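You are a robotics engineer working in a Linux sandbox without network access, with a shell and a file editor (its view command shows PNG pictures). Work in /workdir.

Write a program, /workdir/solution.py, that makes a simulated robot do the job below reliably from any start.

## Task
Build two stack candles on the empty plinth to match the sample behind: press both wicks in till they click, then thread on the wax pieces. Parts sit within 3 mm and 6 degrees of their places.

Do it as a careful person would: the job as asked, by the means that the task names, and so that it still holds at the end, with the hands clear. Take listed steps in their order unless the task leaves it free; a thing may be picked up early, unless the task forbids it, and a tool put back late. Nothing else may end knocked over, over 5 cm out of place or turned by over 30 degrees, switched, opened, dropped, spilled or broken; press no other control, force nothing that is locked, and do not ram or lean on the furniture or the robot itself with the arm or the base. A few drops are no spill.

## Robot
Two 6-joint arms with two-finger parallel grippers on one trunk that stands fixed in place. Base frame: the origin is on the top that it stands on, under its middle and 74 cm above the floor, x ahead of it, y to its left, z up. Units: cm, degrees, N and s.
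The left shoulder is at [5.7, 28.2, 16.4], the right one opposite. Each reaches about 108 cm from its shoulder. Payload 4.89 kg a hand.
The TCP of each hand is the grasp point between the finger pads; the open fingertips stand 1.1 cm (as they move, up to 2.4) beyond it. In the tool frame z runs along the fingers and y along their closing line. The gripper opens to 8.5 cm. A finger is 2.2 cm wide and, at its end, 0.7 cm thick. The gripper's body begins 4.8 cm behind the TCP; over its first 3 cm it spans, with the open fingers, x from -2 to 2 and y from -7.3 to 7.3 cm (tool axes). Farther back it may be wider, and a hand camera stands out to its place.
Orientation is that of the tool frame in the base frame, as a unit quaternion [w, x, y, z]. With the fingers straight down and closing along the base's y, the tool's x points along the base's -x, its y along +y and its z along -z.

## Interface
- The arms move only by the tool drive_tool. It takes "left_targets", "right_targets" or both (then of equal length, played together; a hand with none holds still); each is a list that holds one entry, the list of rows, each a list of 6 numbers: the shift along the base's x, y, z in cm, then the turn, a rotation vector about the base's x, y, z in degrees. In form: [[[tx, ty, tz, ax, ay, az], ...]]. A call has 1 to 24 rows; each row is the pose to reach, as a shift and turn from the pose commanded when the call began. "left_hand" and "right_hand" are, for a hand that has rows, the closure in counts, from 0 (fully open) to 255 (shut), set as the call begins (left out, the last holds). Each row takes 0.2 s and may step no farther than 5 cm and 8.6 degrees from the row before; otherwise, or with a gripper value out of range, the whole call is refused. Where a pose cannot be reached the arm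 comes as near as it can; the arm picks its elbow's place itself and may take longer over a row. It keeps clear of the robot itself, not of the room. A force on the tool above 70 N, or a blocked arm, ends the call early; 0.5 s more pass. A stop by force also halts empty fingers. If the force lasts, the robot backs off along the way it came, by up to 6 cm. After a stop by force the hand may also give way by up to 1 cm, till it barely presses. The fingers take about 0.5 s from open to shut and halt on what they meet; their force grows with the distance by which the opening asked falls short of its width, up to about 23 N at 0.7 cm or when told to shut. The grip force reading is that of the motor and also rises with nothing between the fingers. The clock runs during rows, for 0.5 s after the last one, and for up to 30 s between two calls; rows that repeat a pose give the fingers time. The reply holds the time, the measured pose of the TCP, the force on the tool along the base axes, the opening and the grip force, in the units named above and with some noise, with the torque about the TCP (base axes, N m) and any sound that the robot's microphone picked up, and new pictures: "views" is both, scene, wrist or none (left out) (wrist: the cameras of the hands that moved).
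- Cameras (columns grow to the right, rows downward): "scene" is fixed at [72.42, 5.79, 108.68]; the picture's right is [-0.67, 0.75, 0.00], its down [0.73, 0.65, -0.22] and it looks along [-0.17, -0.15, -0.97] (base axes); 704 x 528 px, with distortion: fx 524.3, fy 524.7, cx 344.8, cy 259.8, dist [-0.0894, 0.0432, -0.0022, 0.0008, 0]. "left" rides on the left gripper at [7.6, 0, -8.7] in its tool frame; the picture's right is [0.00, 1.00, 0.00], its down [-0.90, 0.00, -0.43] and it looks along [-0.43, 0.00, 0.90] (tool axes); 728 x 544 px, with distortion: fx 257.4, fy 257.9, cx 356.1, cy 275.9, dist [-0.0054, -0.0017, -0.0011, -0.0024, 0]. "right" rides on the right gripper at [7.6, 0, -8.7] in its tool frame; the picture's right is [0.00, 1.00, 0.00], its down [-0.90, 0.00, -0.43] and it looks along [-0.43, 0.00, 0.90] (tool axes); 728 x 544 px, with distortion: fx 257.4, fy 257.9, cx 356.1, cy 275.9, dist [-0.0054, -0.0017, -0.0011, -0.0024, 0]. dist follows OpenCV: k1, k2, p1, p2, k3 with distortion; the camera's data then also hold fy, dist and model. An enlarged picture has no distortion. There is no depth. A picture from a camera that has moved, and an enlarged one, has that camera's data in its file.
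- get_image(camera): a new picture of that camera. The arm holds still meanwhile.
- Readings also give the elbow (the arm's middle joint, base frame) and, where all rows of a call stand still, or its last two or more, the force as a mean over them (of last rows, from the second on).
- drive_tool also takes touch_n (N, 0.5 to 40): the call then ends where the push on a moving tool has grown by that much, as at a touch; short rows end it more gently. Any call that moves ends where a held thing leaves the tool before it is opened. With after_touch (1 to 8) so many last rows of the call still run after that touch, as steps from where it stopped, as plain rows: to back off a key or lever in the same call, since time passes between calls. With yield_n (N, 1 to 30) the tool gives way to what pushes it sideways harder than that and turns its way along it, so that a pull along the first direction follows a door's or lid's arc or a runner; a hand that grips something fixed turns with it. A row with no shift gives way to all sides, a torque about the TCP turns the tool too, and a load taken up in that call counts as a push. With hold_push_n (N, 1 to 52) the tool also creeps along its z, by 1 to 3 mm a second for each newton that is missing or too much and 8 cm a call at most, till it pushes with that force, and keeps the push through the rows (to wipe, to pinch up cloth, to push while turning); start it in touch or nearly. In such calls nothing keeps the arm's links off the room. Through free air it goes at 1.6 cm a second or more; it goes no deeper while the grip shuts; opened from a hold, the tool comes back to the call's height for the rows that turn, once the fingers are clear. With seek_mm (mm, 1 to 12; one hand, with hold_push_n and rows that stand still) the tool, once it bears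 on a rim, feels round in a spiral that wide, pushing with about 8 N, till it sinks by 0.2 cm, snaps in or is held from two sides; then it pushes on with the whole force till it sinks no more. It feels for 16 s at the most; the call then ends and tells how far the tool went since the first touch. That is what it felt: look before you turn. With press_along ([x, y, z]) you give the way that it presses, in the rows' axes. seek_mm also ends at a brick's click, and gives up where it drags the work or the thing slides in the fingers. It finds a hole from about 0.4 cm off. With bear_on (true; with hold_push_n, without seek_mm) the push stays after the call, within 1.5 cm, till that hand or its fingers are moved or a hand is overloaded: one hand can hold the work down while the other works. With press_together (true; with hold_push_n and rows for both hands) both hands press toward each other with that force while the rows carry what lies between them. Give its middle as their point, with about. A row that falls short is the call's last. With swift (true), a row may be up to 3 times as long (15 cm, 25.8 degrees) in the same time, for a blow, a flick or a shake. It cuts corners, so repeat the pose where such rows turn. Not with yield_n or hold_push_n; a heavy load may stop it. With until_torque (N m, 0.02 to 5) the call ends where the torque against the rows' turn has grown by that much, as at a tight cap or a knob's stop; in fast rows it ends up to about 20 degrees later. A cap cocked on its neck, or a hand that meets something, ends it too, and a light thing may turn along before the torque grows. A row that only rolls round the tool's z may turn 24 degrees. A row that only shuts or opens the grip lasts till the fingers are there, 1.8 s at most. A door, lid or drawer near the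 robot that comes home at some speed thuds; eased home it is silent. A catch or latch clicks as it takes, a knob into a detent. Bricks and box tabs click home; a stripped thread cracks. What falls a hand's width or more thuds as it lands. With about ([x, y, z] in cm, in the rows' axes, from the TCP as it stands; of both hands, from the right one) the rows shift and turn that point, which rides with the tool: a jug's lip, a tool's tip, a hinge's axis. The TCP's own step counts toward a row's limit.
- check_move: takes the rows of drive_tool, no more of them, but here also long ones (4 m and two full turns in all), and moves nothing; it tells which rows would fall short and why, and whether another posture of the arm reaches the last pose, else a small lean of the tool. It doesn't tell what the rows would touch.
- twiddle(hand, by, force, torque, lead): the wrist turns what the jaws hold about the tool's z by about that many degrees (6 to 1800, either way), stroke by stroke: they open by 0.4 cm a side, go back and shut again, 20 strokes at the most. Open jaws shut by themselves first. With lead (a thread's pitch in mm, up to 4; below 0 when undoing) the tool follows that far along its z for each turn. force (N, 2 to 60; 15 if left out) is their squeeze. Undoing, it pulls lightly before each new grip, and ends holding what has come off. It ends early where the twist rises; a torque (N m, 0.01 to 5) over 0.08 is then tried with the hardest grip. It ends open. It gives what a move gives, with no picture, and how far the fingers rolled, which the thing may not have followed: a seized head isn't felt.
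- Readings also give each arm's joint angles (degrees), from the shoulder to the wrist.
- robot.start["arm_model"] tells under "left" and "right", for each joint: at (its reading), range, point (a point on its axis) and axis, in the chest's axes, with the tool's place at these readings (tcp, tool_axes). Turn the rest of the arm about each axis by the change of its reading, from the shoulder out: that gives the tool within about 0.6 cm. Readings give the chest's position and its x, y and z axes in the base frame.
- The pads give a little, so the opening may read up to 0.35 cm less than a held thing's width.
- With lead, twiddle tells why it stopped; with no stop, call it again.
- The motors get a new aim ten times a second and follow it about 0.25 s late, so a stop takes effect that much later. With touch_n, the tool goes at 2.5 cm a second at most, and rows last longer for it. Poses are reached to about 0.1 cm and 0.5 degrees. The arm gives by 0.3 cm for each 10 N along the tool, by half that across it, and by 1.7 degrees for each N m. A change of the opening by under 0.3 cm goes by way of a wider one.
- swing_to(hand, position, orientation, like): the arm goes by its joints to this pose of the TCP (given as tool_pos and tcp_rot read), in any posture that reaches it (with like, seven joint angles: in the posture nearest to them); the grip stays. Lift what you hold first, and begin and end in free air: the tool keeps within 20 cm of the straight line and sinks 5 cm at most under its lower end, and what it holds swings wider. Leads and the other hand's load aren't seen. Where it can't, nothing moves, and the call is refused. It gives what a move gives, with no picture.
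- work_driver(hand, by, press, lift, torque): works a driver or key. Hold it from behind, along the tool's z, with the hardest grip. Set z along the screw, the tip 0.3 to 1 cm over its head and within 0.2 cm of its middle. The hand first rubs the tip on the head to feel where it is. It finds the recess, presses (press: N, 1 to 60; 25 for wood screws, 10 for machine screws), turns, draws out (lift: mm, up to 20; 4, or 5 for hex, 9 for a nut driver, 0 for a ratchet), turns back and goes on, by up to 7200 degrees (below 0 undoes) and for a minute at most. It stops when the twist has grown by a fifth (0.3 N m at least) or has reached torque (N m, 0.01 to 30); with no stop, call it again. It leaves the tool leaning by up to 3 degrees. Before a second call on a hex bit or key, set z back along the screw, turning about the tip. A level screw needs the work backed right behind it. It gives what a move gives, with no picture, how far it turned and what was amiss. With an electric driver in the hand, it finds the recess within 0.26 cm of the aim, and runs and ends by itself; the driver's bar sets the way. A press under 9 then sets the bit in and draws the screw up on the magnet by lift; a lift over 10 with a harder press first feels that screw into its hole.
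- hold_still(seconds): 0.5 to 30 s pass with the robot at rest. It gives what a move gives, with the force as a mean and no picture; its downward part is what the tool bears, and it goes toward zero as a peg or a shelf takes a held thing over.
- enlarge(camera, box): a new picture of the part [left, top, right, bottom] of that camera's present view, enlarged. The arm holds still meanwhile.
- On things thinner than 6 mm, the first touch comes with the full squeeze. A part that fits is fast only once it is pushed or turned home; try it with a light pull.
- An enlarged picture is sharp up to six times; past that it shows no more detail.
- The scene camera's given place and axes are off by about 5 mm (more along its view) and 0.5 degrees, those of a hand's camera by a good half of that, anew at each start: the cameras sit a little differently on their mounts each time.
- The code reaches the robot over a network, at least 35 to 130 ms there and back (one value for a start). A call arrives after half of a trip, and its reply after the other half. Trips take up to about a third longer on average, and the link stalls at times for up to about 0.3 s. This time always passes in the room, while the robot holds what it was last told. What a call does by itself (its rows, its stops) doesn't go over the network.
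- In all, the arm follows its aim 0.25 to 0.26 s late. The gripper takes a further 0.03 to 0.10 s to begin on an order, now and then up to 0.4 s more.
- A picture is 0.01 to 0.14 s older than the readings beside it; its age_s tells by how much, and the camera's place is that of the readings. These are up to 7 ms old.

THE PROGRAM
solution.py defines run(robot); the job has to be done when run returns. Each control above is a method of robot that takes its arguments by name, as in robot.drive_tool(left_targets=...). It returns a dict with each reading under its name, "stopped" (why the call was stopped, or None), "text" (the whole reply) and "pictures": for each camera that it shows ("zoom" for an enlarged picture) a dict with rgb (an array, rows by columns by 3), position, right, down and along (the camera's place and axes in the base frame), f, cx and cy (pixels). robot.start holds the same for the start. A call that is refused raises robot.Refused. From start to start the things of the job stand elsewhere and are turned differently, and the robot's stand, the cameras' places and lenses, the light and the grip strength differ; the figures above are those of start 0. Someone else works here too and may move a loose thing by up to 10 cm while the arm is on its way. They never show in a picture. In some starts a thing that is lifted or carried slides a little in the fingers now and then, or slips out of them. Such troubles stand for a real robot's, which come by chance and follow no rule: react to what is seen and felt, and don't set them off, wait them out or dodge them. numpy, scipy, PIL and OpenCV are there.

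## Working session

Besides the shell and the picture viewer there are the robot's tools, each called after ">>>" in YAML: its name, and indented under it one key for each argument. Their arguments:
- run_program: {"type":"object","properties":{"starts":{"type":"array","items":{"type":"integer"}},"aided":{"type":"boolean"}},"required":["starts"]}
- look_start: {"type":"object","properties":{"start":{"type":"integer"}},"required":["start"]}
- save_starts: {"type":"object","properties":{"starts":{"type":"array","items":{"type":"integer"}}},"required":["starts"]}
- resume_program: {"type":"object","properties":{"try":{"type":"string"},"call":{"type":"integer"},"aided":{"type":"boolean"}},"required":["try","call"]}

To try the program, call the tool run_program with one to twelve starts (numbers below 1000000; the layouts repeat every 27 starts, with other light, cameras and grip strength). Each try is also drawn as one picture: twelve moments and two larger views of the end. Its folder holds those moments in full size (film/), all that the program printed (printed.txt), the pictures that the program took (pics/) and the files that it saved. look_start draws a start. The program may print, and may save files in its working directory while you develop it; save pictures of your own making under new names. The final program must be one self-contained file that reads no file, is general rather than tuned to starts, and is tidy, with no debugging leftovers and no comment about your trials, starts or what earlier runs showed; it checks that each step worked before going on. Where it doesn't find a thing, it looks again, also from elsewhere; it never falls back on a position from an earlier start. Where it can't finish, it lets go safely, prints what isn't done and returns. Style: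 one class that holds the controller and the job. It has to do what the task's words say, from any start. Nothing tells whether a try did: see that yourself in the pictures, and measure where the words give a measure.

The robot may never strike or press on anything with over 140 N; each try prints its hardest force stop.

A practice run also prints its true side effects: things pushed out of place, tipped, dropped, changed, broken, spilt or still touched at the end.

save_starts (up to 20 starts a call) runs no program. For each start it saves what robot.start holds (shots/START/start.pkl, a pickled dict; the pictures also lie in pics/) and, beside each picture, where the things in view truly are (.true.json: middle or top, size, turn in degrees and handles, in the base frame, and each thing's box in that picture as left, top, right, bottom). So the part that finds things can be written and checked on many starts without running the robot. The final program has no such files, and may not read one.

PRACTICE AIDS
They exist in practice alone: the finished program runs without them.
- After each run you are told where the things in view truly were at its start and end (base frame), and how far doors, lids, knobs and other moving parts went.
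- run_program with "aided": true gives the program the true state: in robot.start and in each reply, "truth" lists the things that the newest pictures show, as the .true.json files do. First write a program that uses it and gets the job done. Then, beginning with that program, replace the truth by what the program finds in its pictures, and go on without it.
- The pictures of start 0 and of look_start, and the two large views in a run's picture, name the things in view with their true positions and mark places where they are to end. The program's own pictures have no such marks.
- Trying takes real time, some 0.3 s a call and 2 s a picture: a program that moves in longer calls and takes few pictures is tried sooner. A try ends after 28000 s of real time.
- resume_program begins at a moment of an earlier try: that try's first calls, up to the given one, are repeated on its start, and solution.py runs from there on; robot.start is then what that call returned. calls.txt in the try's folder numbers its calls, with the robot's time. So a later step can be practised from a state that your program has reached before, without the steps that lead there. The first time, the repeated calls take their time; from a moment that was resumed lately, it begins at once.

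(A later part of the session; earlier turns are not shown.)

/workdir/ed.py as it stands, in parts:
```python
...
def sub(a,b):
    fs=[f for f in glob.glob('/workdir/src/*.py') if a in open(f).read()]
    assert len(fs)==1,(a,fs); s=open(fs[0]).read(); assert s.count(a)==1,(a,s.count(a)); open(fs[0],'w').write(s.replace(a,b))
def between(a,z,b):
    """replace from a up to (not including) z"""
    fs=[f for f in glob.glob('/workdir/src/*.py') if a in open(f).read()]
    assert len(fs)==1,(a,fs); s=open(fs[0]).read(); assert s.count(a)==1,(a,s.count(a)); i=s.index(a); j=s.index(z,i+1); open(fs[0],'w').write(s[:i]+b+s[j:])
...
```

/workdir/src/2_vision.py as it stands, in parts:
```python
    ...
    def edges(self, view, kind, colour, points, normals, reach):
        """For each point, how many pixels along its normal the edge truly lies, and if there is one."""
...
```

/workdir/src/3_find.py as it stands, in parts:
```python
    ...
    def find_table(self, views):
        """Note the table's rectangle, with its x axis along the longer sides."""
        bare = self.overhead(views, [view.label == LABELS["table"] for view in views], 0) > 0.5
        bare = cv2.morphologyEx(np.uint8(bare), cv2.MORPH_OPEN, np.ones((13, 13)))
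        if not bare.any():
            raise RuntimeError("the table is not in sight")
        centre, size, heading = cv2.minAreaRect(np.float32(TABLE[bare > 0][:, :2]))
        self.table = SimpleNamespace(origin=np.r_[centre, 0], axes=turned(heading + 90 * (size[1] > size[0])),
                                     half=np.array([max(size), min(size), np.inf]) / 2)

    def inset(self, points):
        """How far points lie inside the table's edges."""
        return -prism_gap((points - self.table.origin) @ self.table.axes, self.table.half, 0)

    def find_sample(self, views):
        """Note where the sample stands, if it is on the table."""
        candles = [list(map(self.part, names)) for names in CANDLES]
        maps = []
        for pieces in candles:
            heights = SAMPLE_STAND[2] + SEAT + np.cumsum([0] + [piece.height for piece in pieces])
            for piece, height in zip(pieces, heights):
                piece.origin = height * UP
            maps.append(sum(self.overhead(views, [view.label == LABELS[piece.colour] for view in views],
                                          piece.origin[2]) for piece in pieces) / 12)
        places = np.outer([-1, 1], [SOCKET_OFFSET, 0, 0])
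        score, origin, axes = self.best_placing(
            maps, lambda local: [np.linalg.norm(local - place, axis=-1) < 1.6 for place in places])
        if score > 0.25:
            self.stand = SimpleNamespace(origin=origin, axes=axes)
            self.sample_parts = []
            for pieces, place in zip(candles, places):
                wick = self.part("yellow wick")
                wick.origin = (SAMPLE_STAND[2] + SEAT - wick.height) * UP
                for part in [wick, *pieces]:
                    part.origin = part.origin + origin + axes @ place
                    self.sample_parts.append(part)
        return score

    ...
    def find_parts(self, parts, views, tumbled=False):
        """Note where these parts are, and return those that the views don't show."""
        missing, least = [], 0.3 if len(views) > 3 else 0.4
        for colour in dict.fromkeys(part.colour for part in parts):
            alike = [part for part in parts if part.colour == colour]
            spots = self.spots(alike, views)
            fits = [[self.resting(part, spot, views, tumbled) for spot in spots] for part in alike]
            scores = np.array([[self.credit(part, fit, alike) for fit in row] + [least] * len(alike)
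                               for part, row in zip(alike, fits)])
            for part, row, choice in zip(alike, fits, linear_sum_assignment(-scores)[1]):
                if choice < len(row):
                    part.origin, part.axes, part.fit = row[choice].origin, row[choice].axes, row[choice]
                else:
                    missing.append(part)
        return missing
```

```bash
cd /workdir && cat src/6_job.py
```

```text
    # ---- Looking about ----

    def survey(self):
        """Views of the whole table from both hands, which end parked."""
        views = []
        for hand in SIDES:
            self.shift(hand, max(0, 40 - self.pose(hand)[2]) * UP, 3.5)
        for pose in (*SURVEY, PARKED):
            for hand in SIDES:
                self.move(hand, mirrored(pose, hand))
                views.append(self.photo(hand))
        return views

    def views_of(self, point, distance, count=2):
        """Views of a point from several sides, as far as an arm can get there."""
        options = []
        for hand in [self.load.hand] if self.load else SIDES:
            poses = np.array([[*point, heading, tilt] for heading in np.arange(0.0, 360, 30) for tilt in (25, 50)])
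            poses[:, :3] -= tool_axes(poses) @ (CAMERA + distance * CAMERA_VIEW)
            poses = list(poses[self.room(hand, poses, load=self.load).min(1) > 1])
            options.append((len(poses) * (1 if self.parked(hand) else 2), hand, poses))
        _, hand, poses = max(options, key=lambda option: option[0])
        views = []
        while poses and len(views) < count:
            pose = min(poses, key=lambda pose: angle_between(pose[3], self.pose(hand)[3]) - 2 * pose[4])
            poses = [other for other in poses if angle_between(other[3], pose[3]) > 50]
            if self.travel(hand, pose):
                views.append(self.photo(hand))
        return views

    def search_points(self):
        return list(self.table.origin + SEARCH_POINTS @ self.table.axes.T)

    def search(self, part, near):
        """Find a part that is not where it was, in whatever pose it has come to rest."""
        for point in [near * [1, 1, 0], *self.search_points()]:
            part.origin = None
            views = self.views_of(point, 42)
            if views and not self.find_parts([part], views, tumbled=True):
                views = self.views_of(part.origin, 24, 3)
                if not views or not self.find_parts([part], views, tumbled=True):
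                    return
        part.origin = None
        raise RuntimeError(f"the {part.name} is nowhere to be seen")

    def search_plinth(self):
        for point in [self.plinth.origin] * bool(self.plinth) + self.search_points():
            views = self.views_of(point, 42)
            if views and self.find_plinth(views):
                return
        raise RuntimeError("the plinth is nowhere to be seen")

    def still_there(self, part, hand):
        """Look at a part from close by and note its place. Returns whether it is about where it was."""
        view, before = self.photo(hand), part.origin
        if lean_of(part.axes) > 1:
            fit = self.fit(self.model_of(part), part.origin, part.axes, [view], (0.5, 0.5, 0.05), 2)
            part.origin, part.axes = fit.origin, fit.axes
            found = fit.outline > 0.35
        else:
            found = not self.find_parts([part], [view])
        if not found:
            self.search(part, before)
        return found and np.linalg.norm(part.origin - before) < 1

    # ---- Gripping ----

    @staticmethod
    def grasp(part, hand, heading, tilt, ground=0.0, usual=True):
        """A way to grip a part: the pose, the width to grip, and the poses before it.

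        The usual way has the pads' lower front corners beside the part's axis, just above its foot.
        Otherwise the pads take a piece by its waist and a wick by the end of its rod.
        """
        wick = part.shape == "wick"
        width = 2 * (ROD_RADIUS if wick and not usual else part.radius)
        if usual:
            height, anchor = STUD_LENGTH + 0.2 if wick else 0.28, (-PAD_HALF_WIDTH, 0, fingertip(width))
        elif wick:
            height, anchor = WICK_LENGTH - 1.8, (0, 0, fingertip(width) - 0.9)
        else:
            height, anchor = part.waist, (-0.78 * np.sin(np.radians(tilt)), 0, fingertip(width) - 0.5)
        pose = np.r_[part.origin + height * part.axes[:, 2], heading, tilt]
        axes = tool_axes(pose)
        pose[:3] -= axes @ anchor
        pose[2] = max(pose[2], ground + 0.25 + PAD_HALF_WIDTH * abs(axes[2, 0]) - fingertip(width) * axes[2, 2])
        near = drawn_back(pose)
        high = raised(near, 14 * part.axes[2, 2] * (wick and usual))
        return SimpleNamespace(hand=hand, usual=usual, width=width, opening=width + 1.6, pose=pose, near=near, high=high)

    def grasps(self, part, hand):
        """The ways to grip a part as it rests, each with a cost for the regrasps that would follow."""
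        lean, top = lean_of(part.axes), heading_of(part.axes[:, 2])
        if 10 < lean < 170:
            sides = [(top, lean), (top + 180, -lean)]
        else:
            sides = [(heading, -180 * (lean > 90)) for heading in np.arange(0.0, 360, 15)]
        ground = self.ground(part.origin + part.axes[:, 2] * part.height / 2)
        for heading, lean in sides:
            if TABLE_TILTS[0] - 8 < TILT - lean < TABLE_TILTS[1]:
                yield 0, self.grasp(part, hand, heading, TILT - lean, ground)
            for tilt in (*np.linspace(*TABLE_TILTS, 6), FLIP_TILTS[1]):
                left_over = abs(tilt + lean - np.clip(tilt + lean, *TABLE_TILTS))
                cost = 3.5 + left_over / 20 + 6 * (left_over > 72)
                yield cost, self.grasp(part, hand, heading, tilt, ground, usual=False)

    @staticmethod
    def hold_of(part, grasp, position, axes):
        """A part in the hand, with its pose in the frame of a tool."""
        return SimpleNamespace(part=part, hand=grasp.hand, usual=grasp.usual, width=grasp.width, opening=grasp.opening,
                               origin=(part.origin - position) @ axes, axes=axes.T @ part.axes, tries=0)

    def usual_hold(self, part, hand):
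        upright = self.part(f"{part.colour} {part.shape}")
        upright.origin = np.zeros(3)
        grasp = self.grasp(upright, hand, 0.0, TILT)
        return self.hold_of(upright, grasp, grasp.pose[:3], tool_axes(grasp.pose))

    @staticmethod
    def carrying(load, point, heading, tilts=SEATING_TILTS):
        """The pose at which the held part has its foot at a point and is as upright as the tilts allow."""
        pose = np.r_[point, heading, np.clip(np.degrees(np.arctan2(load.axes[0, 2], -load.axes[2, 2])), *tilts)]
        pose[:3] -= tool_axes(pose) @ load.origin
        return pose

    def times_tried(self, hand, pose):
        """How often the like of a pose has been used for the present part. It counts against using it again."""
        return sum(used == hand and np.linalg.norm((pose - other)[:3]) < 2.5 and angle_between(pose[3], other[3]) < 25
                   for used, other in self.tries)

    def ranked_grasps(self, part):
        """The grasps that have room, both at the part and at its candle, from the best down."""
        options = []
        for hand in SIDES:
            seatings = self.seatings(self.usual_hold(part, hand))
            for cost, grasp in sorted(self.grasps(part, hand), key=lambda option: option[0]):
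                if options and -cost < max(merit for merit, _ in options):
                    break
                path = [grasp.high, grasp.near, grasp.pose, raised(grasp.pose, LIFT)]
                if self.arm_spheres(hand, np.array(path))[2].min() > 0:
                    room = self.room(hand, self.steps(path, 1.5), grasp.opening, [part]).min()
                    onward = [merit - angle_between(grasp.pose[3], heading) / 200 for merit, heading in seatings]
                    cost += angle_between(grasp.pose[3], self.pose(hand)[3]) / 300 + 0.3 * self.parked(hand)
                    cost += self.times_tried(hand, grasp.pose)
                    if room > 0:
                        options.append((merit_of(room) + max(onward, default=-4) * grasp.usual - cost, grasp))
        return [grasp for _, grasp in sorted(options, key=lambda option: -option[0])]

    def pick(self, part):
        """Grip a part and lift it. If it has been moved, only note where it is now."""
        for grasp in self.ranked_grasps(part):
            self.tries.append((grasp.hand, grasp.pose))
            if self.travel(grasp.hand, grasp.high, grasp.opening):
                break
        else:
            self.search(part, part.origin)
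            raise RuntimeError(f"no hand has room to grip the {part.name}")
        hand = grasp.hand
        if not self.still_there(part, hand):
            return
        ground = self.ground(part.origin + part.axes[:, 2] * part.height / 2)
        grasp = self.grasp(part, hand, *grasp.pose[3:], ground, grasp.usual)
        if grasp.high[2] > grasp.near[2] + 1:
            self.move(hand, grasp.near)
            if not self.still_there(part, hand):
                return
        if not self.move(hand, grasp.near, grasp.pose, touch_n=6):
            self.grip(hand, grasp.width - SQUEEZE)
            if abs(self.opening(hand) - grasp.width) < min(0.5, 0.8 * grasp.width):
                self.load = self.hold_of(part, grasp, *self.tool(hand))
                part.origin = None
                self.shift(hand, LIFT * UP)
                return
            self.grip(hand, grasp.opening)
        self.move(hand, grasp.near)
        self.search(part, part.origin)

    def holds_well(self, view):
        """Measure how the part sits in the fingers. Returns whether it can be put in place like that."""
        load, (position, tool) = self.load, view.tool
        model, usual = self.model_of(load.part), self.usual_hold(load.part, load.hand)
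        origin, axes, frame = position + tool @ load.origin, tool @ load.axes, tool @ usual.axes
        slid = self.fit(self.model(model.points, model.colour), origin, axes, [view], 1.0, 0, (1, 0.5, 0.2)).origin
        fits = [self.fit(model, origin, axes, [view], (0.3, 0.3, 0.04), (2, 0.2, 0), (0.35, 0.2, 0.1, 0.06), frame),
                self.fit(model, slid, axes, [view], 1.0, (2, 0.5, 0), (0.12, 0.08, 0.06), frame),
                self.fit(model, slid, axes, [view], 1.0, 20, (1, 0.6, 0.3, 0.15, 0.08))]
        fit = fits[np.argmax(np.subtract([fit.outline + fit.hole + fit.rod for fit in fits], (0, 0.2, 0.4)))]
        self.hold_fit = fit
        if fit.outline + fit.hole + fit.rod < 0.6:
            return False
        load.origin, load.axes = (fit.origin - position) @ tool, tool.T @ fit.axes
        return np.linalg.norm(load.origin - usual.origin) < 0.6 and lean_of(usual.axes.T @ load.axes) < 6

    def let_go(self):
        """Open the fingers and draw them back."""
        load, self.load = self.load, None
        position, axes = self.tool(load.hand)
        load.part.origin, load.part.axes = position + axes @ load.origin, axes @ load.axes
        self.grip(load.hand, load.opening, yield_n=YIELD)
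        self.shift(load.hand, -STAND_OFF * axes[:, 2])

    def set_down(self):
        """Stand the held part, as upright as the hand can, where there is most room to grip it anew."""
        load, hand = self.load, self.load.hand
        pose = self.carrying(load, 0 * UP, 0.0, TABLE_TILTS)
        if lean_of(tool_axes(pose) @ load.axes) > 35:
            pose = self.carrying(load, 0 * UP, 0.0, FLIP_TILTS)
        spheres, up = self.hand_spheres(hand), tool_axes(pose)[2]
        lowest = -(spheres[:, :3] @ up - spheres[:, 3]).min()  # the TCP's height when the hand is just clear of the table
        pose[2] = max(pose[2] - (self.model_of(load.part).points @ (up @ load.axes)).min(), lowest)
        spots = TABLE[::10, ::10].reshape(-1, 3)
        space = np.minimum(self.gaps(spots + UP).min(1), self.inset(spots) - 4)
        for spot in spots[np.argsort(np.linalg.norm(spots - WORK_SPOT, axis=1) / 6 - space.clip(None, 12))[:15]]:
            poses = [np.r_[spot + turned(heading) @ pose[:3], heading, pose[4]] for heading in np.arange(0.0, 360, 30)]
            paths = [self.steps([raised(low, LIFT), low, drawn_back(low)]) for low in poses]
            rooms = np.array([self.room(hand, path, load.opening, load=load).clip(None, 3).min(1).mean() for path in paths])
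            for path in (paths[number] for number in np.argsort(-rooms)[:3]):
                if self.room(hand, path, load.opening, load=load).min() > 0 and self.travel(hand, path[0]):
                    self.shift(hand, (max(pose[2] - 2, lowest) - path[0][2]) * UP, 0.35, touch_n=2)
                    self.let_go()
                    return
        raise RuntimeError(f"there is no free spot for the {load.part.name}")

    # ---- Building ----

    def seat_of(self, part, number):
        """Where a part's foot belongs in a candle."""
        names = [other.name for other in self.candles[number]]
        below = self.candles[number][1:names.index(part.name)]
        height = SEAT - part.height if part.shape == "wick" else SEAT + sum(other.height for other in below)
        return self.socket(number) + height * UP

    def seating(self, load, heading, seat):
        """The poses for putting the held part on its seat: two to look from, one above it and one on it."""
        wick, seated = load.part.shape == "wick", self.carrying(load, seat, heading)
        above = raised(seated, (PLINTH[2] + 1 if wick else WICK_TOP + 1.3) - seat[2])
        back = SAMPLE_STAND[2] * wick * UP - 5.5 * level(heading)
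        looks = [above + np.r_[back + 5 * side * level(heading + 90), 0, 0] for side in (-1, 1)]
        return [*looks, above, seated]

    def seatings(self, load):
        """Merit and heading of each way in which the held part can be put in place."""
        options = []
        aside = [self.plinth] + [part for part in self.candles[self.number] if part.placed or part.name == load.part.name]
        for heading in np.arange(0.0, 360, 15):
            path = self.seating(load, heading, self.seat_of(load.part, self.number))
            if self.arm_spheres(load.hand, np.array(path))[2].min() > 0:
                room = min(self.room(load.hand, self.steps(path[:3]), load.width, aside, load).min(),
                           self.room(load.hand, self.steps([*path[2:], drawn_back(path[3])]), load.opening, aside).min())
                if room > 0:
                    options.append((merit_of(room) - self.times_tried(load.hand, path[3]), heading))
        return options

    def ranked_seatings(self, load):
        heading = self.pose(load.hand)[3]
        options = sorted(self.seatings(load), key=lambda option: angle_between(option[1], heading) / 200 - option[0])
        return [self.seating(load, heading, self.seat_of(load.part, self.number)) for _, heading in options]

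    def measure_seat(self, part, views):
        """The part's seat, from two close views of the socket or the wick's tip; None if they don't show it."""
        if part.shape == "wick":
            model = self.model(holes=[((PLINTH[2] - SOCKET_BEVEL) * UP, SOCKET_RADIUS, 1)])
            fit = self.fit(model, self.socket(self.number), np.eye(3), views, 0.5, 0, (0.7, 0.4, 0.2, 0.1, 0.06))
        else:
            model = self.model(rod=np.linspace(-5, -0.4, 24))
            fit = self.fit(model, self.socket(self.number) + WICK_TOP * UP, np.eye(3), views,
                           (0.5, 0.5, 0), (0.3, 0.3, 0), (0.8, 0.4, 0.2, 0.1, 0.1))
        self.target_fit = fit
        if max(fit.hole, fit.rod) > 0.4:
            return np.r_[fit.origin[:2], self.seat_of(part, self.number)[2]]
        return None

    def align(self, load, seat):
        """Bring the held part upright over its seat. The joints stick in short steps, so each try takes a run-up."""
        lead = load.origin + load.axes[:, 2] * (0 if load.part.shape == "wick" else load.part.height / 2)
        position, axes = self.tool(load.hand)
        turn = np.cross(axes @ load.axes[:, 2], UP)
        axes = Rotation.from_rotvec(turn).as_matrix() @ axes
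        for gain in (1, 0.8, 0.5, 0.5, 0.4, 0.4, 0.4, 0.4):
            error = (seat - position - axes @ lead) * [1, 1, 0]
            if gain < 1 and np.linalg.norm(error) < 0.025:
                break
            turns = np.tile(np.degrees(turn) * (gain == 1), (len(RUN_UP), 1))
            self.drive(load.hand, np.c_[RUN_UP + gain * error, turns], yield_n=YIELD)
            position, axes = self.tool(load.hand)

    def press(self, hand):
        """Press the held part down little by little till the wick clicks."""
        for _ in range(16):
            if self.clicked[self.number] or self.readings[f"{hand}_ft_force"][2] > 10:
                break
            self.lower(hand, self.aims[hand][0][2] - 0.07, 1)

    def descend(self, load, seated):
        """Bring the aligned part down, on to its seat if the wick has to be clicked. Returns whether it got there."""
        hand, height, blocked = load.hand, seated[2], False
        if load.part.shape == "wick":
            self.clicked[self.number] = False
        if self.clicked[self.number]:
            height += min(SLIDE, WICK_TOP - ENTRY - self.seat_of(load.part, self.number)[2])
            blocked = self.lower(hand, height, 0.8, touch_n=4)
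        if not blocked and not self.clicked[self.number]:
            height = seated[2]
            if not self.lower(hand, height + 1, 0.8, touch_n=4):
                self.lower(hand, height - 0.6, 0.07, touch_n=2.5)
                self.press(hand)
        return self.pose(hand)[2] < height + 0.5

    def put_in_place(self):
        """Press the held wick into its socket, or thread the held piece on its wick.

        Returns False if the part has to be gripped anew.
        """
        load = self.load
        part, hand = load.part, load.hand
        load.tries += 1
        for first, second, _, seated in self.ranked_seatings(load):
            self.tries.append((hand, seated))
            if self.travel(hand, first):
                break
        else:
            return False
        views = [self.photo(hand, CLOSE_UP)]
        self.move(hand, second)
        views.append(self.photo(hand, CLOSE_UP))
        if not self.holds_well(views[1]):
            return False
        seat = self.measure_seat(part, views)
        if seat is None:
            self.search_plinth()
            return True
        above, seated = self.seating(load, first[3], seat)[2:]
        self.move(hand, above)
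        self.align(load, seat)
        if not self.descend(load, seated):
            self.shift(hand, (above[2] - self.pose(hand)[2]) * UP)
            raise RuntimeError(f"the {part.name} met something above its seat")
        self.let_go()
        self.check_seated(part, self.photo(hand))
        return True

    def check_seated(self, part, view=None):
        """Note whether a part is on its seat. If the view doesn't show it there, look from elsewhere."""
        part.origin, part.axes = self.seat_of(part, self.number), np.eye(3)
        face = part.origin + 0.7 * part.radius * circle(24) + (part.height + part.waist) / 2 * UP

        def shows(view):
            pixels = self.project(view, face[None])[0]
            return self.sample(np.float32(view.label == LABELS[part.colour]), pixels).mean() > 0.3

        part.placed = bool(view and shows(view)) or any(map(shows, self.views_of(part.origin, 24)))
        if not part.placed:
            part.origin = None

    def press_again(self, part):
        """Click a wick that is loose, by gripping and pressing the topmost part of its candle."""
        for hand in sorted(SIDES, key=self.parked):
            load = self.usual_hold(part, hand)
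            for *_, seated in self.ranked_seatings(load):
                self.tries.append((hand, seated))
                pose = raised(seated, 0.3 * (part.shape == "wick"))
                if self.travel(hand, drawn_back(pose), load.opening):
                    if not self.move(hand, pose, touch_n=6):
                        self.grip(hand, load.width - SQUEEZE)
                        self.press(hand)
                        self.grip(hand, load.opening, yield_n=YIELD)
                    self.move(hand, drawn_back(pose))
                    return

    def notice_loss(self, part):
        """If the part has left the fingers, find out where it went."""
        load = self.load
        if load and self.opening(load.hand) < max(load.width - SQUEEZE + 0.3, 0.2 * load.width):
            place, self.load = self.tool(load.hand)[0], None
            self.ask("drive_tool", **{f"{load.hand}_targets": [[[0] * 6]], f"{load.hand}_hand": 100})
            if np.linalg.norm((place - self.socket(self.number))[:2]) < 3:
                self.check_seated(part)
            if not part.placed:
                self.search(part, place)

    def install(self, part):
        """Get a part from the table to its place in the candle, going over any step that fails."""
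        self.tries, problems = [], 0
        for _ in range(30):
            try:
                self.notice_loss(part)
                if part.placed:
                    if self.clicked[self.number]:
                        return
                    self.press_again(part)
                elif self.load:
                    if not (self.load.usual and self.load.tries < 3 and self.put_in_place()):
                        self.set_down()
                        self.search(part, part.origin)
                elif part.origin is None:
                    self.search(part, self.socket(self.number))
                else:
                    self.pick(part)
            except RuntimeError as problem:
                print(f"{part.name}: {problem}")
                problems += 1
                if problems == 8:
                    break
        if self.load:
            self.set_down()

    def build(self):
        """Put in both wicks, then the pieces from the lowest up, and look the candles over."""
        views = self.survey()
        self.find_table(views)
        self.calibrate(views)
        self.find_sample(views)
        if not self.find_plinth(views):
            self.search_plinth()
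        self.find_parts(self.find_parts(self.parts, views), views, tumbled=True)
        steps = [(candle[:count], part, number)
                 for number, candle in enumerate(self.candles) for count, part in enumerate(candle)]
        for below, part, self.number in sorted(steps, key=lambda step: self.seat_of(*step[1:])[2]):
            if all(other.placed for other in below):
                self.install(part)
        for self.number, candle in enumerate(self.candles):
            if candle[-1].placed:
                self.check_seated(candle[-1])

    def run(self):
        for step in (self.build, lambda: self.park("left"), lambda: self.park("right")):
            try:
                step()
            except RuntimeError as problem:
                print(f"Stopped: {problem}")
        for number, candle in enumerate(self.candles):
            undone = [f"{part.name} not in place" for part in candle if not part.placed]
            undone += ["wick not clicked"] * (not self.clicked[number])
            print(f"Candle {number + 1}: {', '.join(undone) or 'done'}")


def run(robot):
    CandleBuilder(robot).run()
```

```bash
cd /workdir && cat dev.py tv.py t_find.py t_plan.py t_tab.py t_runs.py ed.py build.sh
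```

```text
import pickle, time
class Dev(CandleBuilder):
    def __init__(s, robot):
        super().__init__(robot); s.f = open("log.txt", "w"); s.n = 0; s.truth = robot.start.get("truth"); s.dump = []; s.sounds = ""; s.t0 = time.time(); s.fits = []
    def say(s, *a):
        print(f"[{s.n}|{s.readings['time']:.0f}]", *a, file=s.f, flush=True)
    def ask(s, c, **a):
        r = super().ask(c, **a); s.n += 1
        if r.get("truth"): s.truth = r["truth"]
        if c == "check_move" and "fall short" in r["text"]: s.say("   check", r["text"][:150]); s.sounds += "c"
        if r.get("heard"): s.say("   heard", r["heard"]); s.sounds += "".join(w[0] for w in re.findall("snap|click|pop|thud", str(r["heard"])))
        if r.get("stopped") and "as was asked" not in r["stopped"]: s.say("   STOPPED", r["stopped"]); s.sounds += "X"
        if "touch_n" in a and (r.get("stopped") or a["touch_n"] < 3):
            h = [k[:-8] for k in a if k.endswith("_targets")][0]; s.say("   touch", a["touch_n"], bool(r.get("stopped")), r[h + "_tool_pos"], r[h + "_ft_force"], r[h + "_grip_width"])
        return r
    def view(s, hand, picture):
        v = super().view(hand, picture); v.n = s.n; return v
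    def fit(s, *a, **k):
        r = super().fit(*a, **k); s.fits = s.fits[-5:] + [r]; return r
    def true(s, part, near):
        c = [t for t in s.truth or [] if (("wick" in t["name"]) if part.shape == "wick" else t["name"] == f"{part.colour} wax {part.shape}")]
        return min(c, key=lambda t: np.linalg.norm(t["centre"] - near)) if c else None
    def err(s, part, origin, axes):
        c = origin + axes[:, 2] * (WICK_LENGTH if part.shape == "wick" else part.height) / 2; t = s.true(part, c)
        return f"err {(c - t['centre']).round(2)} tilt {lean_of(axes):.1f}/{t['tilt']}" if t else f"at {origin.round(2)} lean {lean_of(axes):.1f}"
    def install(s, part):
        s.say("==", part.name, s.number); s.sounds += "|"; super().install(part)
    def ranked_grasps(s, part):
        r = super().ranked_grasps(part)
        s.say(" grasp", part.origin.round(1), *([r[0].hand, r[0].usual, r[0].pose[3:].round(), "room %.1f" % s.room(r[0].hand, s.steps([r[0].high, r[0].near, r[0].pose]), r[0].opening, [part]).min()] if r else ["NONE"])); return r
    def still_there(s, part, hand):
        b = part.origin; r = super().still_there(part, hand)
        s.say(" look", r, "moved", (part.origin - b).round(2), s.err(part, part.origin, part.axes), f"score {part.fit.score:.2f}")
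        if not r: s.sounds += "M"
        return r
    def search(s, part, near):
        s.say(" search", near.round(1)); s.sounds += "S"; super().search(part, near); s.say(" found", part.origin.round(1), s.err(part, part.origin, part.axes), f"score {part.fit.score:.2f}")
    def search_plinth(s):
        s.say(" search plinth"); s.sounds += "L"; super().search_plinth(); s.say(" plinth", s.plinth.origin.round(2))
    def set_down(s):
        s.say(" set down"); s.sounds += "D"; super().set_down()
    def press_again(s, part):
        s.say(" press again"); s.sounds += "P"; super().press_again(part)
    def press(s, hand):
        n = s.n; super().press(hand)
        if s.n > n: s.say(" pressed", s.n - n, s.pose(hand)[2].round(2), s.readings[hand + "_ft_force"], s.readings[hand + "_ft_torque"])
    def holds_well(s, view):
        l = s.load; before = l.origin.copy(), l.axes.copy(); r = super().holds_well(view)
        f = s.hold_fit; u = s.usual_hold(l.part, l.hand)
        d = (l.origin - u.origin) @ u.axes; a = np.degrees(l.axes[:, 2] @ u.axes)
        s.say(" hold", r, "d", d.round(2), "lean", a[:2].round(1), f"o {f.outline:.2f} h {f.hole:.2f} r {f.rod:.2f} w {s.opening(l.hand)}", s.err(l.part, f.origin, f.axes))
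        s.dump.append(("hold", view.n, l.hand, l.part.colour + " " + l.part.shape, view.tool, s.opening(l.hand), before, f, dict(s.mounts))); return r
    def measure_seat(s, part, views):
        r = super().measure_seat(part, views); f = s.fits[-1]
        t = [t for t in s.truth or [] if "wick" in t["name"] and np.linalg.norm((t["centre"] - f.origin)[:2]) < 1.5]
        s.say(" target", f.origin.round(2), "off", (f.origin - s.socket(s.number))[:2].round(2), f"lean {lean_of(f.axes):.1f} h {f.hole:.2f} r {f.rod:.2f}", "heading", round(s.pose(s.load.hand)[3]), [(k["centre"], k["tilt"]) for k in t])
        s.dump.append(("target", [v.n for v in views], s.load.hand, part.shape, [v.tool for v in views], s.opening(s.load.hand), s.socket(s.number), f, dict(s.mounts))); return r
    def align(s, load, place):
        n = s.n; super().align(load, place); p, R = s.tool(load.hand)
        s.say(" align", s.n - n, (p + R @ (load.origin + load.axes[:, 2] * load.part.height / 2) - place)[:2].round(2), p, f"lean {lean_of(R @ load.axes):.1f}")
    def let_go(s):
        s.sounds += "."; p, R = s.tool(s.load.hand); s.say(" let go at", (p + R @ s.load.origin - s.seat_of(s.load.part, s.number)).round(2)); super().let_go()
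    def check_seated(s, part, view=None):
        n = s.n; super().check_seated(part, view); s.say(" seated", part.placed, s.n - n, s.err(part, s.seat_of(part, s.number), np.eye(3)))
    def run(s):
        try: super().run()
        finally:
            pickle.dump(s.dump, open("dump.pkl", "wb")); print(s.sounds, s.n, "calls", round(s.readings["time"]), "s", round(time.time() - s.t0), "real")


def run(robot):
    Dev(robot).run()
from data import *
import os,types,sys,time,glob
exec(''.join(open(f).read() for f in sorted(glob.glob('/workdir/src/*.py'))))
MT=np.array([[0,1,0],[-0.9026,0,-0.4304],[-0.4304,0,0.9026]])
def tool_from(p):
    A=np.array([p['right'],p['down'],p['along']]); R=A.T@MT; return p['position']-R@[7.6,0,-8.7],R
def put(J,h,pos,R,w=None):
    q=Rotation.from_matrix(R).as_quat(); J.readings[h+'_tool_pos']=list(pos); J.readings[h+'_tcp_rot']=[q[3],*q[:3]]
    if w is not None: J.readings[h+'_grip_width']=w
def blank():
    st={}
    for h,s in SIDES.items(): st.update({h+'_tool_pos':[48,30*s,57],h+'_tcp_rot':[0,0,1,0],h+'_grip_width':8.5})
    return CandleBuilder(types.SimpleNamespace(start=st))
def load(s):
    V,T=survey(s); J=blank(); views=[]
    for h,p in V[2:]+V[:int(os.environ.get("START",0))]:
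        put(J,h,*tool_from(p)); views.append(J.view(h,p))
    J.readings=blank().readings; J.find_table(views)
    return J,views,T
def truth_of(part,T):
    c=[t for t in T if (('wick' in t['name']) if part.shape=='wick' else t['name']==f'{part.colour} wax {part.shape}')]
    if not c: return None
    if part.origin is None: return c[0]
    return min(c,key=lambda t:np.linalg.norm(np.array(t['centre'])-part.origin))
def centre(part): return part.origin+part.axes[:,2]*(WICK_LENGTH if part.shape=='wick' else part.height)/2
def load_run(run):
    """the survey views of a run"""
    J=blank(); views=[]
    fs=sorted(f for f in glob.glob(f'{run}/pics/*.png') if 'scene' not in f and 'zoom' not in f and '/000_' not in f)[:6]
    for f in fs:
        h=f[:-4].split('_')[-1]; p=picfile(f); put(J,h,*tool_from(p)); views.append(J.view(h,p))
    J.readings=blank().readings; J.find_table(views)
    return J,views
from tv import *
E=[];S=[]
for s in eval(sys.argv[1]):
    J,views,T=load(s); t0=time.time()
    sc=J.find_sample(views); t1=time.time(); J.calibrate(views); t2=time.time(); ok=J.find_plinth(views); t3=time.time()
    miss=J.find_parts(J.parts,views); m1=[p.name for p in miss]; miss=J.find_parts(miss,views,True); t4=time.time()
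    ts=[t for t in T if 'sample' in t['name']]; tp=[t for t in T if 'plinth' in t['name']][0]
    line=f'{s} {J.table.origin[:2].round()} {heading_of(J.table.axes[:,0]):.0f} {J.table.half[:2].round()} sample {sc:.2f}'
    if J.stand and ts: line+=f" {(J.stand.origin-ts[0]['centre'])[:2].round(1)} {heading_of(J.stand.axes[:,0])-ts[0]['yaw']:.0f}"
    if ok: line+=f" plinth {J.plinth.score:.2f} {J.plinth.outline:.2f} {J.plinth.hole:.2f} {(J.plinth.origin-tp['centre'])[:2].round(2)} {heading_of(J.plinth.axes[:,0])-tp['yaw']:.0f}"
    err=[]
    for p in J.known_parts(J.sample_parts):
        e=centre(p)-truth_of(p,T)['centre']; err.append(e); S.append((p.name,p.fit.score))
        if np.linalg.norm(e)>.5: line+=f' !{p.name} {e.round(1)} {p.fit.score:.2f}'
    print(line,m1,[p.name for p in miss],np.abs(err).max(0).round(2))
for n in dict.fromkeys(a for a,b in S): print(n,np.percentile([b for a,b in S if a==n],[0,10,50]).round(2),end='; ')
# offline planner test with a kinematic fake robot and true poses
from tv import *
class Fake(CandleBuilder):
    def ask(s,c,**a):
        if c=='check_move': return {'text':'every row is in reach'}
        h=[k[:-8] for k in a if k.endswith('_targets')][0]; rows=np.array(a[h+'_targets'][0]); s.nrows+=len(rows)
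        r0=np.r_[np.zeros((1,6)),rows]; d=np.diff(r0,axis=0)
        assert len(rows)<=24 and np.linalg.norm(d[:,:3],axis=1).max()<5 and np.linalg.norm(d[:,3:],axis=1).max()<8.6,d.round(1)
        p,R=s.tool(h); w=None; st=None
        if h+'_hand' in a:
            w=8.5*(1-a[h+'_hand']/255)
            if s.last_grasp and np.linalg.norm(p-s.last_grasp.pose[:3])<1: w=max(w,s.last_grasp.width)
        if a.get('touch_n')==2.5: rows[-1,2]+=.6; s.clicked[s.number]=True; st='as was asked'
        if a.get('touch_n')==2: rows[-1,2]+=2; st='as was asked'
        put(s,h,p+rows[-1,:3],Rotation.from_rotvec(rows[-1,3:],degrees=True).as_matrix()@R,w); return {'stopped':st}
    def photo(s,*a): return None
    def still_there(s,*a): return True
    def holds_well(s,v): return s.load.usual
    def measure_seat(s,p,v): return s.seat_of(p,s.number)
    def check_seated(s,p,v=None): p.placed=True; p.origin=s.seat_of(p,s.number); p.axes=np.eye(3)
    def search(s,p,near):
        assert p.origin is not None,'unseen'
        if lean_of(p.axes)<25: p.axes=np.eye(3); p.origin=p.origin*[1,1,0]
    def grasp(s,*a,**k): s.last_grasp=super().grasp(*a,**k); return s.last_grasp
    def ranked_grasps(s,p):
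        r=super().ranked_grasps(p)
        if r: g=r[0]; s.log.append([g.hand[0] if g.usual else g.hand[0].upper(),s.room(g.hand,s.steps([g.high,g.near,g.pose,raised(g.pose,LIFT)],1.5),g.opening,[p]).min(),9])
        else: raise AssertionError('no grasp')
        return r
    def put_in_place(s):
        r=s.seatings(s.load); s.log[-1][2]=-np.log(-max(r)[0]/4) if r else -9; return super().put_in_place()
    def routes(s,h,b,opening):
        for w in super().routes(h,b,opening):
            s.worst=min(s.worst,s.room(h,s.steps(w),opening,load=s.load).min()); yield w
import os
def world(s):
    f=f'/tmp/world{s}.pkl'
    if not os.path.exists(f):
        J,views,T=load(s); J.calibrate(views); J.find_sample(views); J.find_plinth(views); J.find_parts(J.find_parts(J.parts,views),views,True)
        pickle.dump({k:v for k,v in vars(J).items() if k!='robot'},open(f,'wb'))
    J=Fake(blank().robot); vars(J).update(pickle.load(open(f,'rb'))); J.nrows=0; J.log=[]; J.last_grasp=None; J.worst=9
    for h in SIDES: p=mirrored(PARKED,h); put(J,h,p[:3],tool_axes(p)); J.aims[h]=J.tool(h); J.readings[h+'_ft_force']=[0,0,0]
    return J
if __name__=='__main__':
  for s in eval(sys.argv[1]):
    J=world(s); t0=time.time()
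    steps=[(part, number) for number, candle in enumerate(J.candles) for part in candle]
    try:
        for part,J.number in sorted(steps,key=lambda st:J.seat_of(*st)[2]): J.install(part)
        for h in SIDES: J.park(h)
        msg='ok'
    except (RuntimeError,AssertionError) as e: msg=f'FAIL {part.name} {part.origin} {e}'
    print(s-27,msg,''.join(l[0] for l in J.log),'grasp',np.sort([l[1] for l in J.log])[:3].round(1),'seat',np.sort([l[2] for l in J.log])[:3].round(1),'route %.1f'%J.worst,J.nrows,'rows %.0fs'%(time.time()-t0),flush=True)
from tv import *
ims=[]
for s in list(range(27,54))+['runs/026_start14','runs/028_start16','runs/028_start5']:
    J,views=load(s)[:2] if isinstance(s,int) else load_run(s)
    m=J.overhead(views,[v.label==LABELS['table'] for v in views],0)
    b=cv2.morphologyEx(np.uint8(m>.5),cv2.MORPH_OPEN,np.ones((9,9)))
    n,lab,st,_=cv2.connectedComponentsWithStats(b); k=1+st[1:,4].argmax(); hull=cv2.convexHull(cv2.findNonZero(np.uint8(lab==k)))
    im=np.dstack([np.uint8(m*255)]*3).copy(); cv2.polylines(im,[hull],True,(255,0,0),2); ims.append(im)
    P=TABLE[hull[:,0,1],hull[:,0,0]]; print(s,P.min(0)[:2],P.max(0)[:2],end=' | ')
tile(ims,6,'pics/a.png',.62)
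from tv import *
for run in sys.argv[1:]:
    J,views=load_run(run); J.calibrate(views); sc=J.find_sample(views); ok=J.find_plinth(views); m=J.find_parts(J.parts,views); m1=[p.name for p in m]; m=J.find_parts(m,views,True)
    print(run,f'{sc:.2f}',ok and (J.plinth.origin[:2].round(1),f'{J.plinth.score:.2f} {J.plinth.hole:.2f}'),m1,[p.name for p in m],f'{min(p.fit.score for p in J.parts if p.origin is not None):.2f}',np.round(list(J.table_tone.values()),2).tolist())
import glob
def sub(a,b):
    fs=[f for f in glob.glob('/workdir/src/*.py') if a in open(f).read()]
    assert len(fs)==1,(a,fs); s=open(fs[0]).read(); assert s.count(a)==1,(a,s.count(a)); open(fs[0],'w').write(s.replace(a,b))
def between(a,z,b):
    """replace from a up to (not including) z"""
    fs=[f for f in glob.glob('/workdir/src/*.py') if a in open(f).read()]
    assert len(fs)==1,(a,fs); s=open(fs[0]).read(); assert s.count(a)==1,(a,s.count(a)); i=s.index(a); j=s.index(z,i+1); open(fs[0],'w').write(s[:i]+b+s[j:])
def fsub(f,a,b):
    s=open(f).read(); assert s.count(a)==1,(f,a,s.count(a)); open(f,'w').write(s.replace(a,b))
#!/bin/bash
cd /workdir; cat src/*.py > solution.py
[ -n "$1" ] && cat dev.py >> solution.py
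[ -n "$2" ] && cat $2 >> solution.py
python -m py_compile solution.py && wc -l solution.py
```

```bash
cd /workdir && python - <<'E'
from ed import *
between('    def inset(self, points):','    def find_sample','''    def inset(self, points):
        """How far points lie inside the table's edges."""
        return (self.table.half - abs((points - self.table.origin) @ self.table.axes[:, :2])).min(-1)

''')
sub("half=np.array([max(size), min(size), np.inf]) / 2)","half=np.array([max(size), min(size)]) / 2)")
E
time python t_find.py "range(27,54)"
```

```text
27 [29. -9.] 90 [63. 35.] sample 0.64 plinth 1.32 0.27 0.83 [-0.27  0.06] 0 !purple drum [-0.4 -0.5 -0. ] 0.63 [] [] [0.39 0.52 0.05]
28 [30. -9.] 90 [62. 34.] sample 0.63 plinth 1.32 0.33 0.87 [0.02 0.  ] -0 [] [] [0.13 0.12 0.05]
29 [ 29. -10.] 90 [63. 35.] sample 0.65 plinth 1.33 0.39 0.87 [-0.01 -0.05] 0 [] [] [0.15 0.19 0.05]
30 [ 25. -14.] 91 [62. 34.] sample 0.65 [ 0.7 -0.5] 0 plinth 1.23 0.37 0.83 [0.4  0.07] -1 [] [] [0.44 0.29 0.05]
31 [29.  1.] 90 [62. 34.] sample 0.67 plinth 1.33 0.33 0.88 [ 0.03 -0.28] 1 [] [] [0.17 0.43 0.05]
32 [ 24. -14.] 90 [62. 34.] sample 0.08 plinth 1.31 0.65 0.82 [0.32 0.25] 180 [] [] [0.36 0.21 0.05]
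33 [29.  1.] 90 [63. 34.] sample 0.66 plinth 1.31 0.49 0.89 [0.01 0.04] -0 [] [] [0.29 0.21 0.05]
34 [29. 10.] 90 [62. 34.] sample 0.59 [ 0.1 -0.6] -1 plinth 1.28 0.39 0.89 [ 0.05 -0.09] -180 !wick [1.6 4.3 1.6] 0.32 [] [] [1.59 4.32 1.55]
35 [30.  0.] 90 [62. 34.] sample 0.67 plinth 1.32 0.45 0.91 [0.14 0.04] -0 [] [] [0.16 0.09 0.05]
36 [30. -9.] 90 [62. 34.] sample 0.66 plinth 1.31 0.34 0.88 [0.2  0.17] -0 [] [] [0.24 0.22 0.05]
37 [ 24. -14.] 90 [62. 34.] sample 0.62 plinth 1.28 0.44 0.87 [ 0.12 -0.13] -0 [] [] [0.27 0.4  0.05]
38 [29. -9.] 90 [62. 34.] sample 0.46 [0.3 0. ] 1 plinth 1.22 0.30 0.90 [-0.05  0.12] 1 [] [] [0.17 0.09 0.05]
39 [29. 12.] 90 [63. 35.] sample 0.64 plinth 1.32 0.32 0.86 [-0.01  0.04] 0 [] [] [0.18 0.23 0.05]
40 [29.  1.] 90 [63. 35.] sample 0.63 plinth 1.33 0.33 0.86 [-0.24 -0.05] 0 [] [] [0.41 0.2  0.05]
41 [29. 11.] 90 [63. 34.] sample 0.50 [0.3 0.6] 0 plinth 1.23 0.44 0.86 [-0.03  0.13] 0 [] [] [0.16 0.26 0.05]
42 [ 24. -14.] 90 [62. 34.] sample 0.65 [-0.2  0.1] -1 plinth 1.30 0.31 0.89 [-0.04  0.04] 0 [] [] [0.12 0.12 0.05]
43 [12.  0.] 90 [63. 32.] sample 0.50 plinth 1.24 0.68 0.83 [-0.23 -0.17] 1 [] [] [0.33 0.31 0.05]
44 [29. -9.] 90 [63. 34.] sample 0.64 plinth 1.31 0.51 0.83 [ 0.11 -0.03] -0 [] [] [0.11 0.14 0.05]
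45 [30.  1.] 90 [62. 34.] sample 0.61 plinth 1.32 0.34 0.91 [ 0.08 -0.13] 1 [] [] [0.22 0.34 0.05]
46 [29. 11.] 90 [62. 34.] sample 0.57 [0.6 0.1] 2 plinth 1.20 0.24 0.84 [0.04 0.05] 0 [] [] [0.13 0.28 0.05]
47 [29.  1.] 90 [62. 34.] sample 0.66 [ 0.  -0.1] 1 plinth 1.33 0.25 0.89 [ 0.07 -0.02] 0 [] [] [0.17 0.32 0.05]
48 [29. -8.] 90 [62. 34.] sample 0.65 plinth 1.32 0.34 0.90 [0.15 0.19] 0 [] [] [0.22 0.32 0.05]
49 [22. 16.] 45 [57. 35.] sample 0.08 plinth 1.28 0.53 0.82 [ 0.32 -0.17] -0 [] [] [0.3  0.37 0.05]
50 [ 23. -17.] 135 [59. 35.] sample 0.44 plinth 1.28 0.57 0.86 [ 0.18 -0.05] -0 [] [] [0.25 0.13 0.05]
51 [30. -9.] 90 [62. 34.] sample 0.59 [0.4 0.3] -2 plinth 1.32 0.41 0.89 [ 0.09 -0.07] -0 [] [] [0.16 0.22 0.05]
52 [29. 11.] 90 [62. 34.] sample 0.66 [0.3 0. ] 0 plinth 1.32 0.41 0.86 [ 0.22 -0.08] 0 [] [] [0.24 0.3  0.05]
53 [ 24. -14.] 90 [62. 34.] sample 0.08 plinth 1.32 0.40 0.87 [0.08 0.12] 0 [] [] [0.11 0.14 0.05]
wick [0.32 0.68 0.77]; green disc [0.54 0.59 0.64]; pink ball [0.69 0.72 0.85]; yellow spindle [0.64 0.67 0.72]; purple drum [0.58 0.6  0.64]; orange cone [0.57 0.61 0.7 ]; cream dome [0.71 0.78 0.85]; orange drum [0.53 0.6  0.66]; pink spindle [0.65 0.68 0.75]; blue disc [0.46 0.53 0.64]; green cone [0.52 0.58 0.68]; yellow ball [0.82 0.83 0.91]; purple dome [0.61 0.64 0.73]; 
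real	1m10.983s
user	1m10.671s
sys	0m0.450s
```

```bash
cd /workdir && python - <<'E'
from ed import *
sub("missing, least = [], 0.3 if len(views) > 3 else 0.4","missing, least = [], 0.3 if tumbled and len(views) > 3 else 0.4")
E
python t_find.py "[34]"; echo; python t_runs.py runs/026_start14 runs/028_start16 runs/028_start9 runs/028_start5; rm -f /tmp/world*.pkl; (python t_plan.py "range(27,41)" > /tmp/p1.txt 2>&1 &  python t_plan.py "range(41,54)" > /tmp/p2.txt 2>&1; wait); cat /tmp/p1.txt /tmp/p2.txt
```

```text
34 [29. 10.] 90 [62. 34.] sample 0.59 [ 0.1 -0.6] -1 plinth 1.28 0.39 0.89 [ 0.05 -0.09] -180 ['wick'] [] [0.16 0.3  0.05]
wick [0.54 0.56 0.66]; green disc [0.66 0.66 0.66]; pink ball [0.83 0.83 0.83]; yellow spindle [0.67 0.67 0.67]; purple drum [0.6 0.6 0.6]; orange cone [0.75 0.75 0.75]; cream dome [0.87 0.87 0.87]; orange drum [0.53 0.53 0.53]; pink spindle [0.77 0.77 0.77]; blue disc [0.46 0.46 0.46]; green cone [0.63 0.63 0.63]; yellow ball [0.92 0.92 0.92]; purple dome [0.75 0.75 0.75]; 
runs/026_start14 0.49 (array([43.3,  8.1]), '1.27 0.85') [] [] 0.44 [[0.15000000596046448, -0.23000000417232513, 4.409999847412109], [0.2800000011920929, -0.30000001192092896, 4.510000228881836]]
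runs/028_start16 0.53 (array([11.7, -1.5]), '1.31 0.87') [] [] 0.60 [[0.18000000715255737, -0.23000000417232513, 4.400000095367432], [0.11999999731779099, -0.1899999976158142, 4.420000076293945]]
runs/028_start9 0.66 (array([ 30.1, -11.6]), '1.36 0.90') [] [] 0.62 [[0.1599999964237213, -0.20000000298023224, 4.429999828338623], [0.18000000715255737, -0.20999999344348907, 4.670000076293945]]
runs/028_start5 0.09 (array([ 21.2, -13.1]), '1.36 0.87') [] [] 0.62 [[0.1599999964237213, -0.20999999344348907, 4.269999980926514], [0.14000000059604645, -0.20999999344348907, 4.489999771118164]]
0 ok rrrrrrrllrrrrr grasp [1.7 2.1 2.5] seat [3.4 4.1 4.3] route 0.0 1088 rows 16s
1 ok rrrlrrrrrrrrrr grasp [2.1 2.4 3.2] seat [4.4 4.6 5. ] route 0.9 1105 rows 17s
2 ok lrrrrrrrrrrrll grasp [1.9 1.9 2. ] seat [2.7 3.9 4. ] route 2.5 1114 rows 14s
3 ok rrrrrrrllrrrrr grasp [0.2 0.4 1. ] seat [1.8 2.3 4. ] route -0.5 1017 rows 12s
4 ok llrrllllrrrrrr grasp [1.7 1.9 2.3] seat [3.3 3.7 3.9] route 0.9 1115 rows 11s
5 ok llrrrrlrrrrrrr grasp [1.6 1.9 2.1] seat [2.7 2.7 3. ] route 0.7 1185 rows 10s
6 ok rrlrrrrllrrrlr grasp [1.4 1.5 1.8] seat [3.6 4.  4. ] route 3.0 1144 rows 12s
7 ok rllrllllllllll grasp [1.1 1.9 2.5] seat [0.5 0.5 0.9] route 1.5 1117 rows 13s
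8 ok lrrrlllllllllr grasp [0.  1.9 2. ] seat [3.1 3.6 3.7] route 0.9 1102 rows 15s
9 ok llrllrrrrrrrrr grasp [1.3 2.  2.4] seat [2.7 3.9 3.9] route 1.2 1103 rows 11s
10 ok rrlllrllllllll grasp [1.  1.2 1.4] seat [2.4 2.7 2.9] route 0.1 1119 rows 15s
11 ok rrrrrrrrrrrrrr grasp [0.9 1.5 2.2] seat [2.2 2.2 2.7] route 1.1 1067 rows 13s
12 ok lllllllllrrrrr grasp [1.2 1.3 1.5] seat [3.4 3.4 4. ] route 2.3 1086 rows 12s
13 ok lllllrllllllrr grasp [1.5 1.6 1.9] seat [3.5 4.6 4.7] route 2.9 1090 rows 12s
14 ok llrlllllllllll grasp [0.6 1.2 1.2] seat [2.1 2.5 2.6] route 0.1 1069 rows 11s
15 ok lrrrrrrrrrrrrr grasp [0.6 1.8 2.3] seat [2.8 3.  3. ] route -0.6 1043 rows 13s
16 ok lrrrrrrrrrrrrr grasp [1.3 1.3 1.5] seat [3.  3.2 3.6] route 0.1 1072 rows 16s
17 ok rrrrlllllrrrrr grasp [2.4 2.6 2.6] seat [3.2 3.4 3.9] route 1.3 1085 rows 12s
18 ok rrllllllllllll grasp [1.8 2.3 2.3] seat [3.3 3.3 3.4] route 0.6 1079 rows 11s
19 ok rrrrllllllllll grasp [0.6 1.2 1.5] seat [1.7 1.8 2.3] route 2.1 1030 rows 11s
20 ok rrrrrrrrrrrrrr grasp [0.9 1.1 2.4] seat [3.3 3.9 3.9] route 0.8 1057 rows 11s
21 ok rllllllllrrrrr grasp [1.1 2.2 2.2] seat [2.7 3.1 3.2] route 1.4 1106 rows 14s
22 ok llllllllllllll grasp [1.3 1.8 2.6] seat [2.5 2.6 2.8] route 0.6 1008 rows 9s
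23 ok rrlrrrrlrrrrrr grasp [1.1 2.3 2.5] seat [1.8 2.9 3.2] route 0.8 1135 rows 12s
24 ok rrrllrrrrrrrrr grasp [0.9 1.8 2.3] seat [4.1 4.2 4.2] route 0.4 1089 rows 11s
25 ok rrrrrrrrrrrrrr grasp [1.3 2.6 2.8] seat [2.  2.1 3.1] route 0.0 1063 rows 11s
26 ok rrrrrrrrrrrrrr grasp [1.5 1.9 2.9] seat [4.7 4.9 4.9] route 0.8 1023 rows 10s
```

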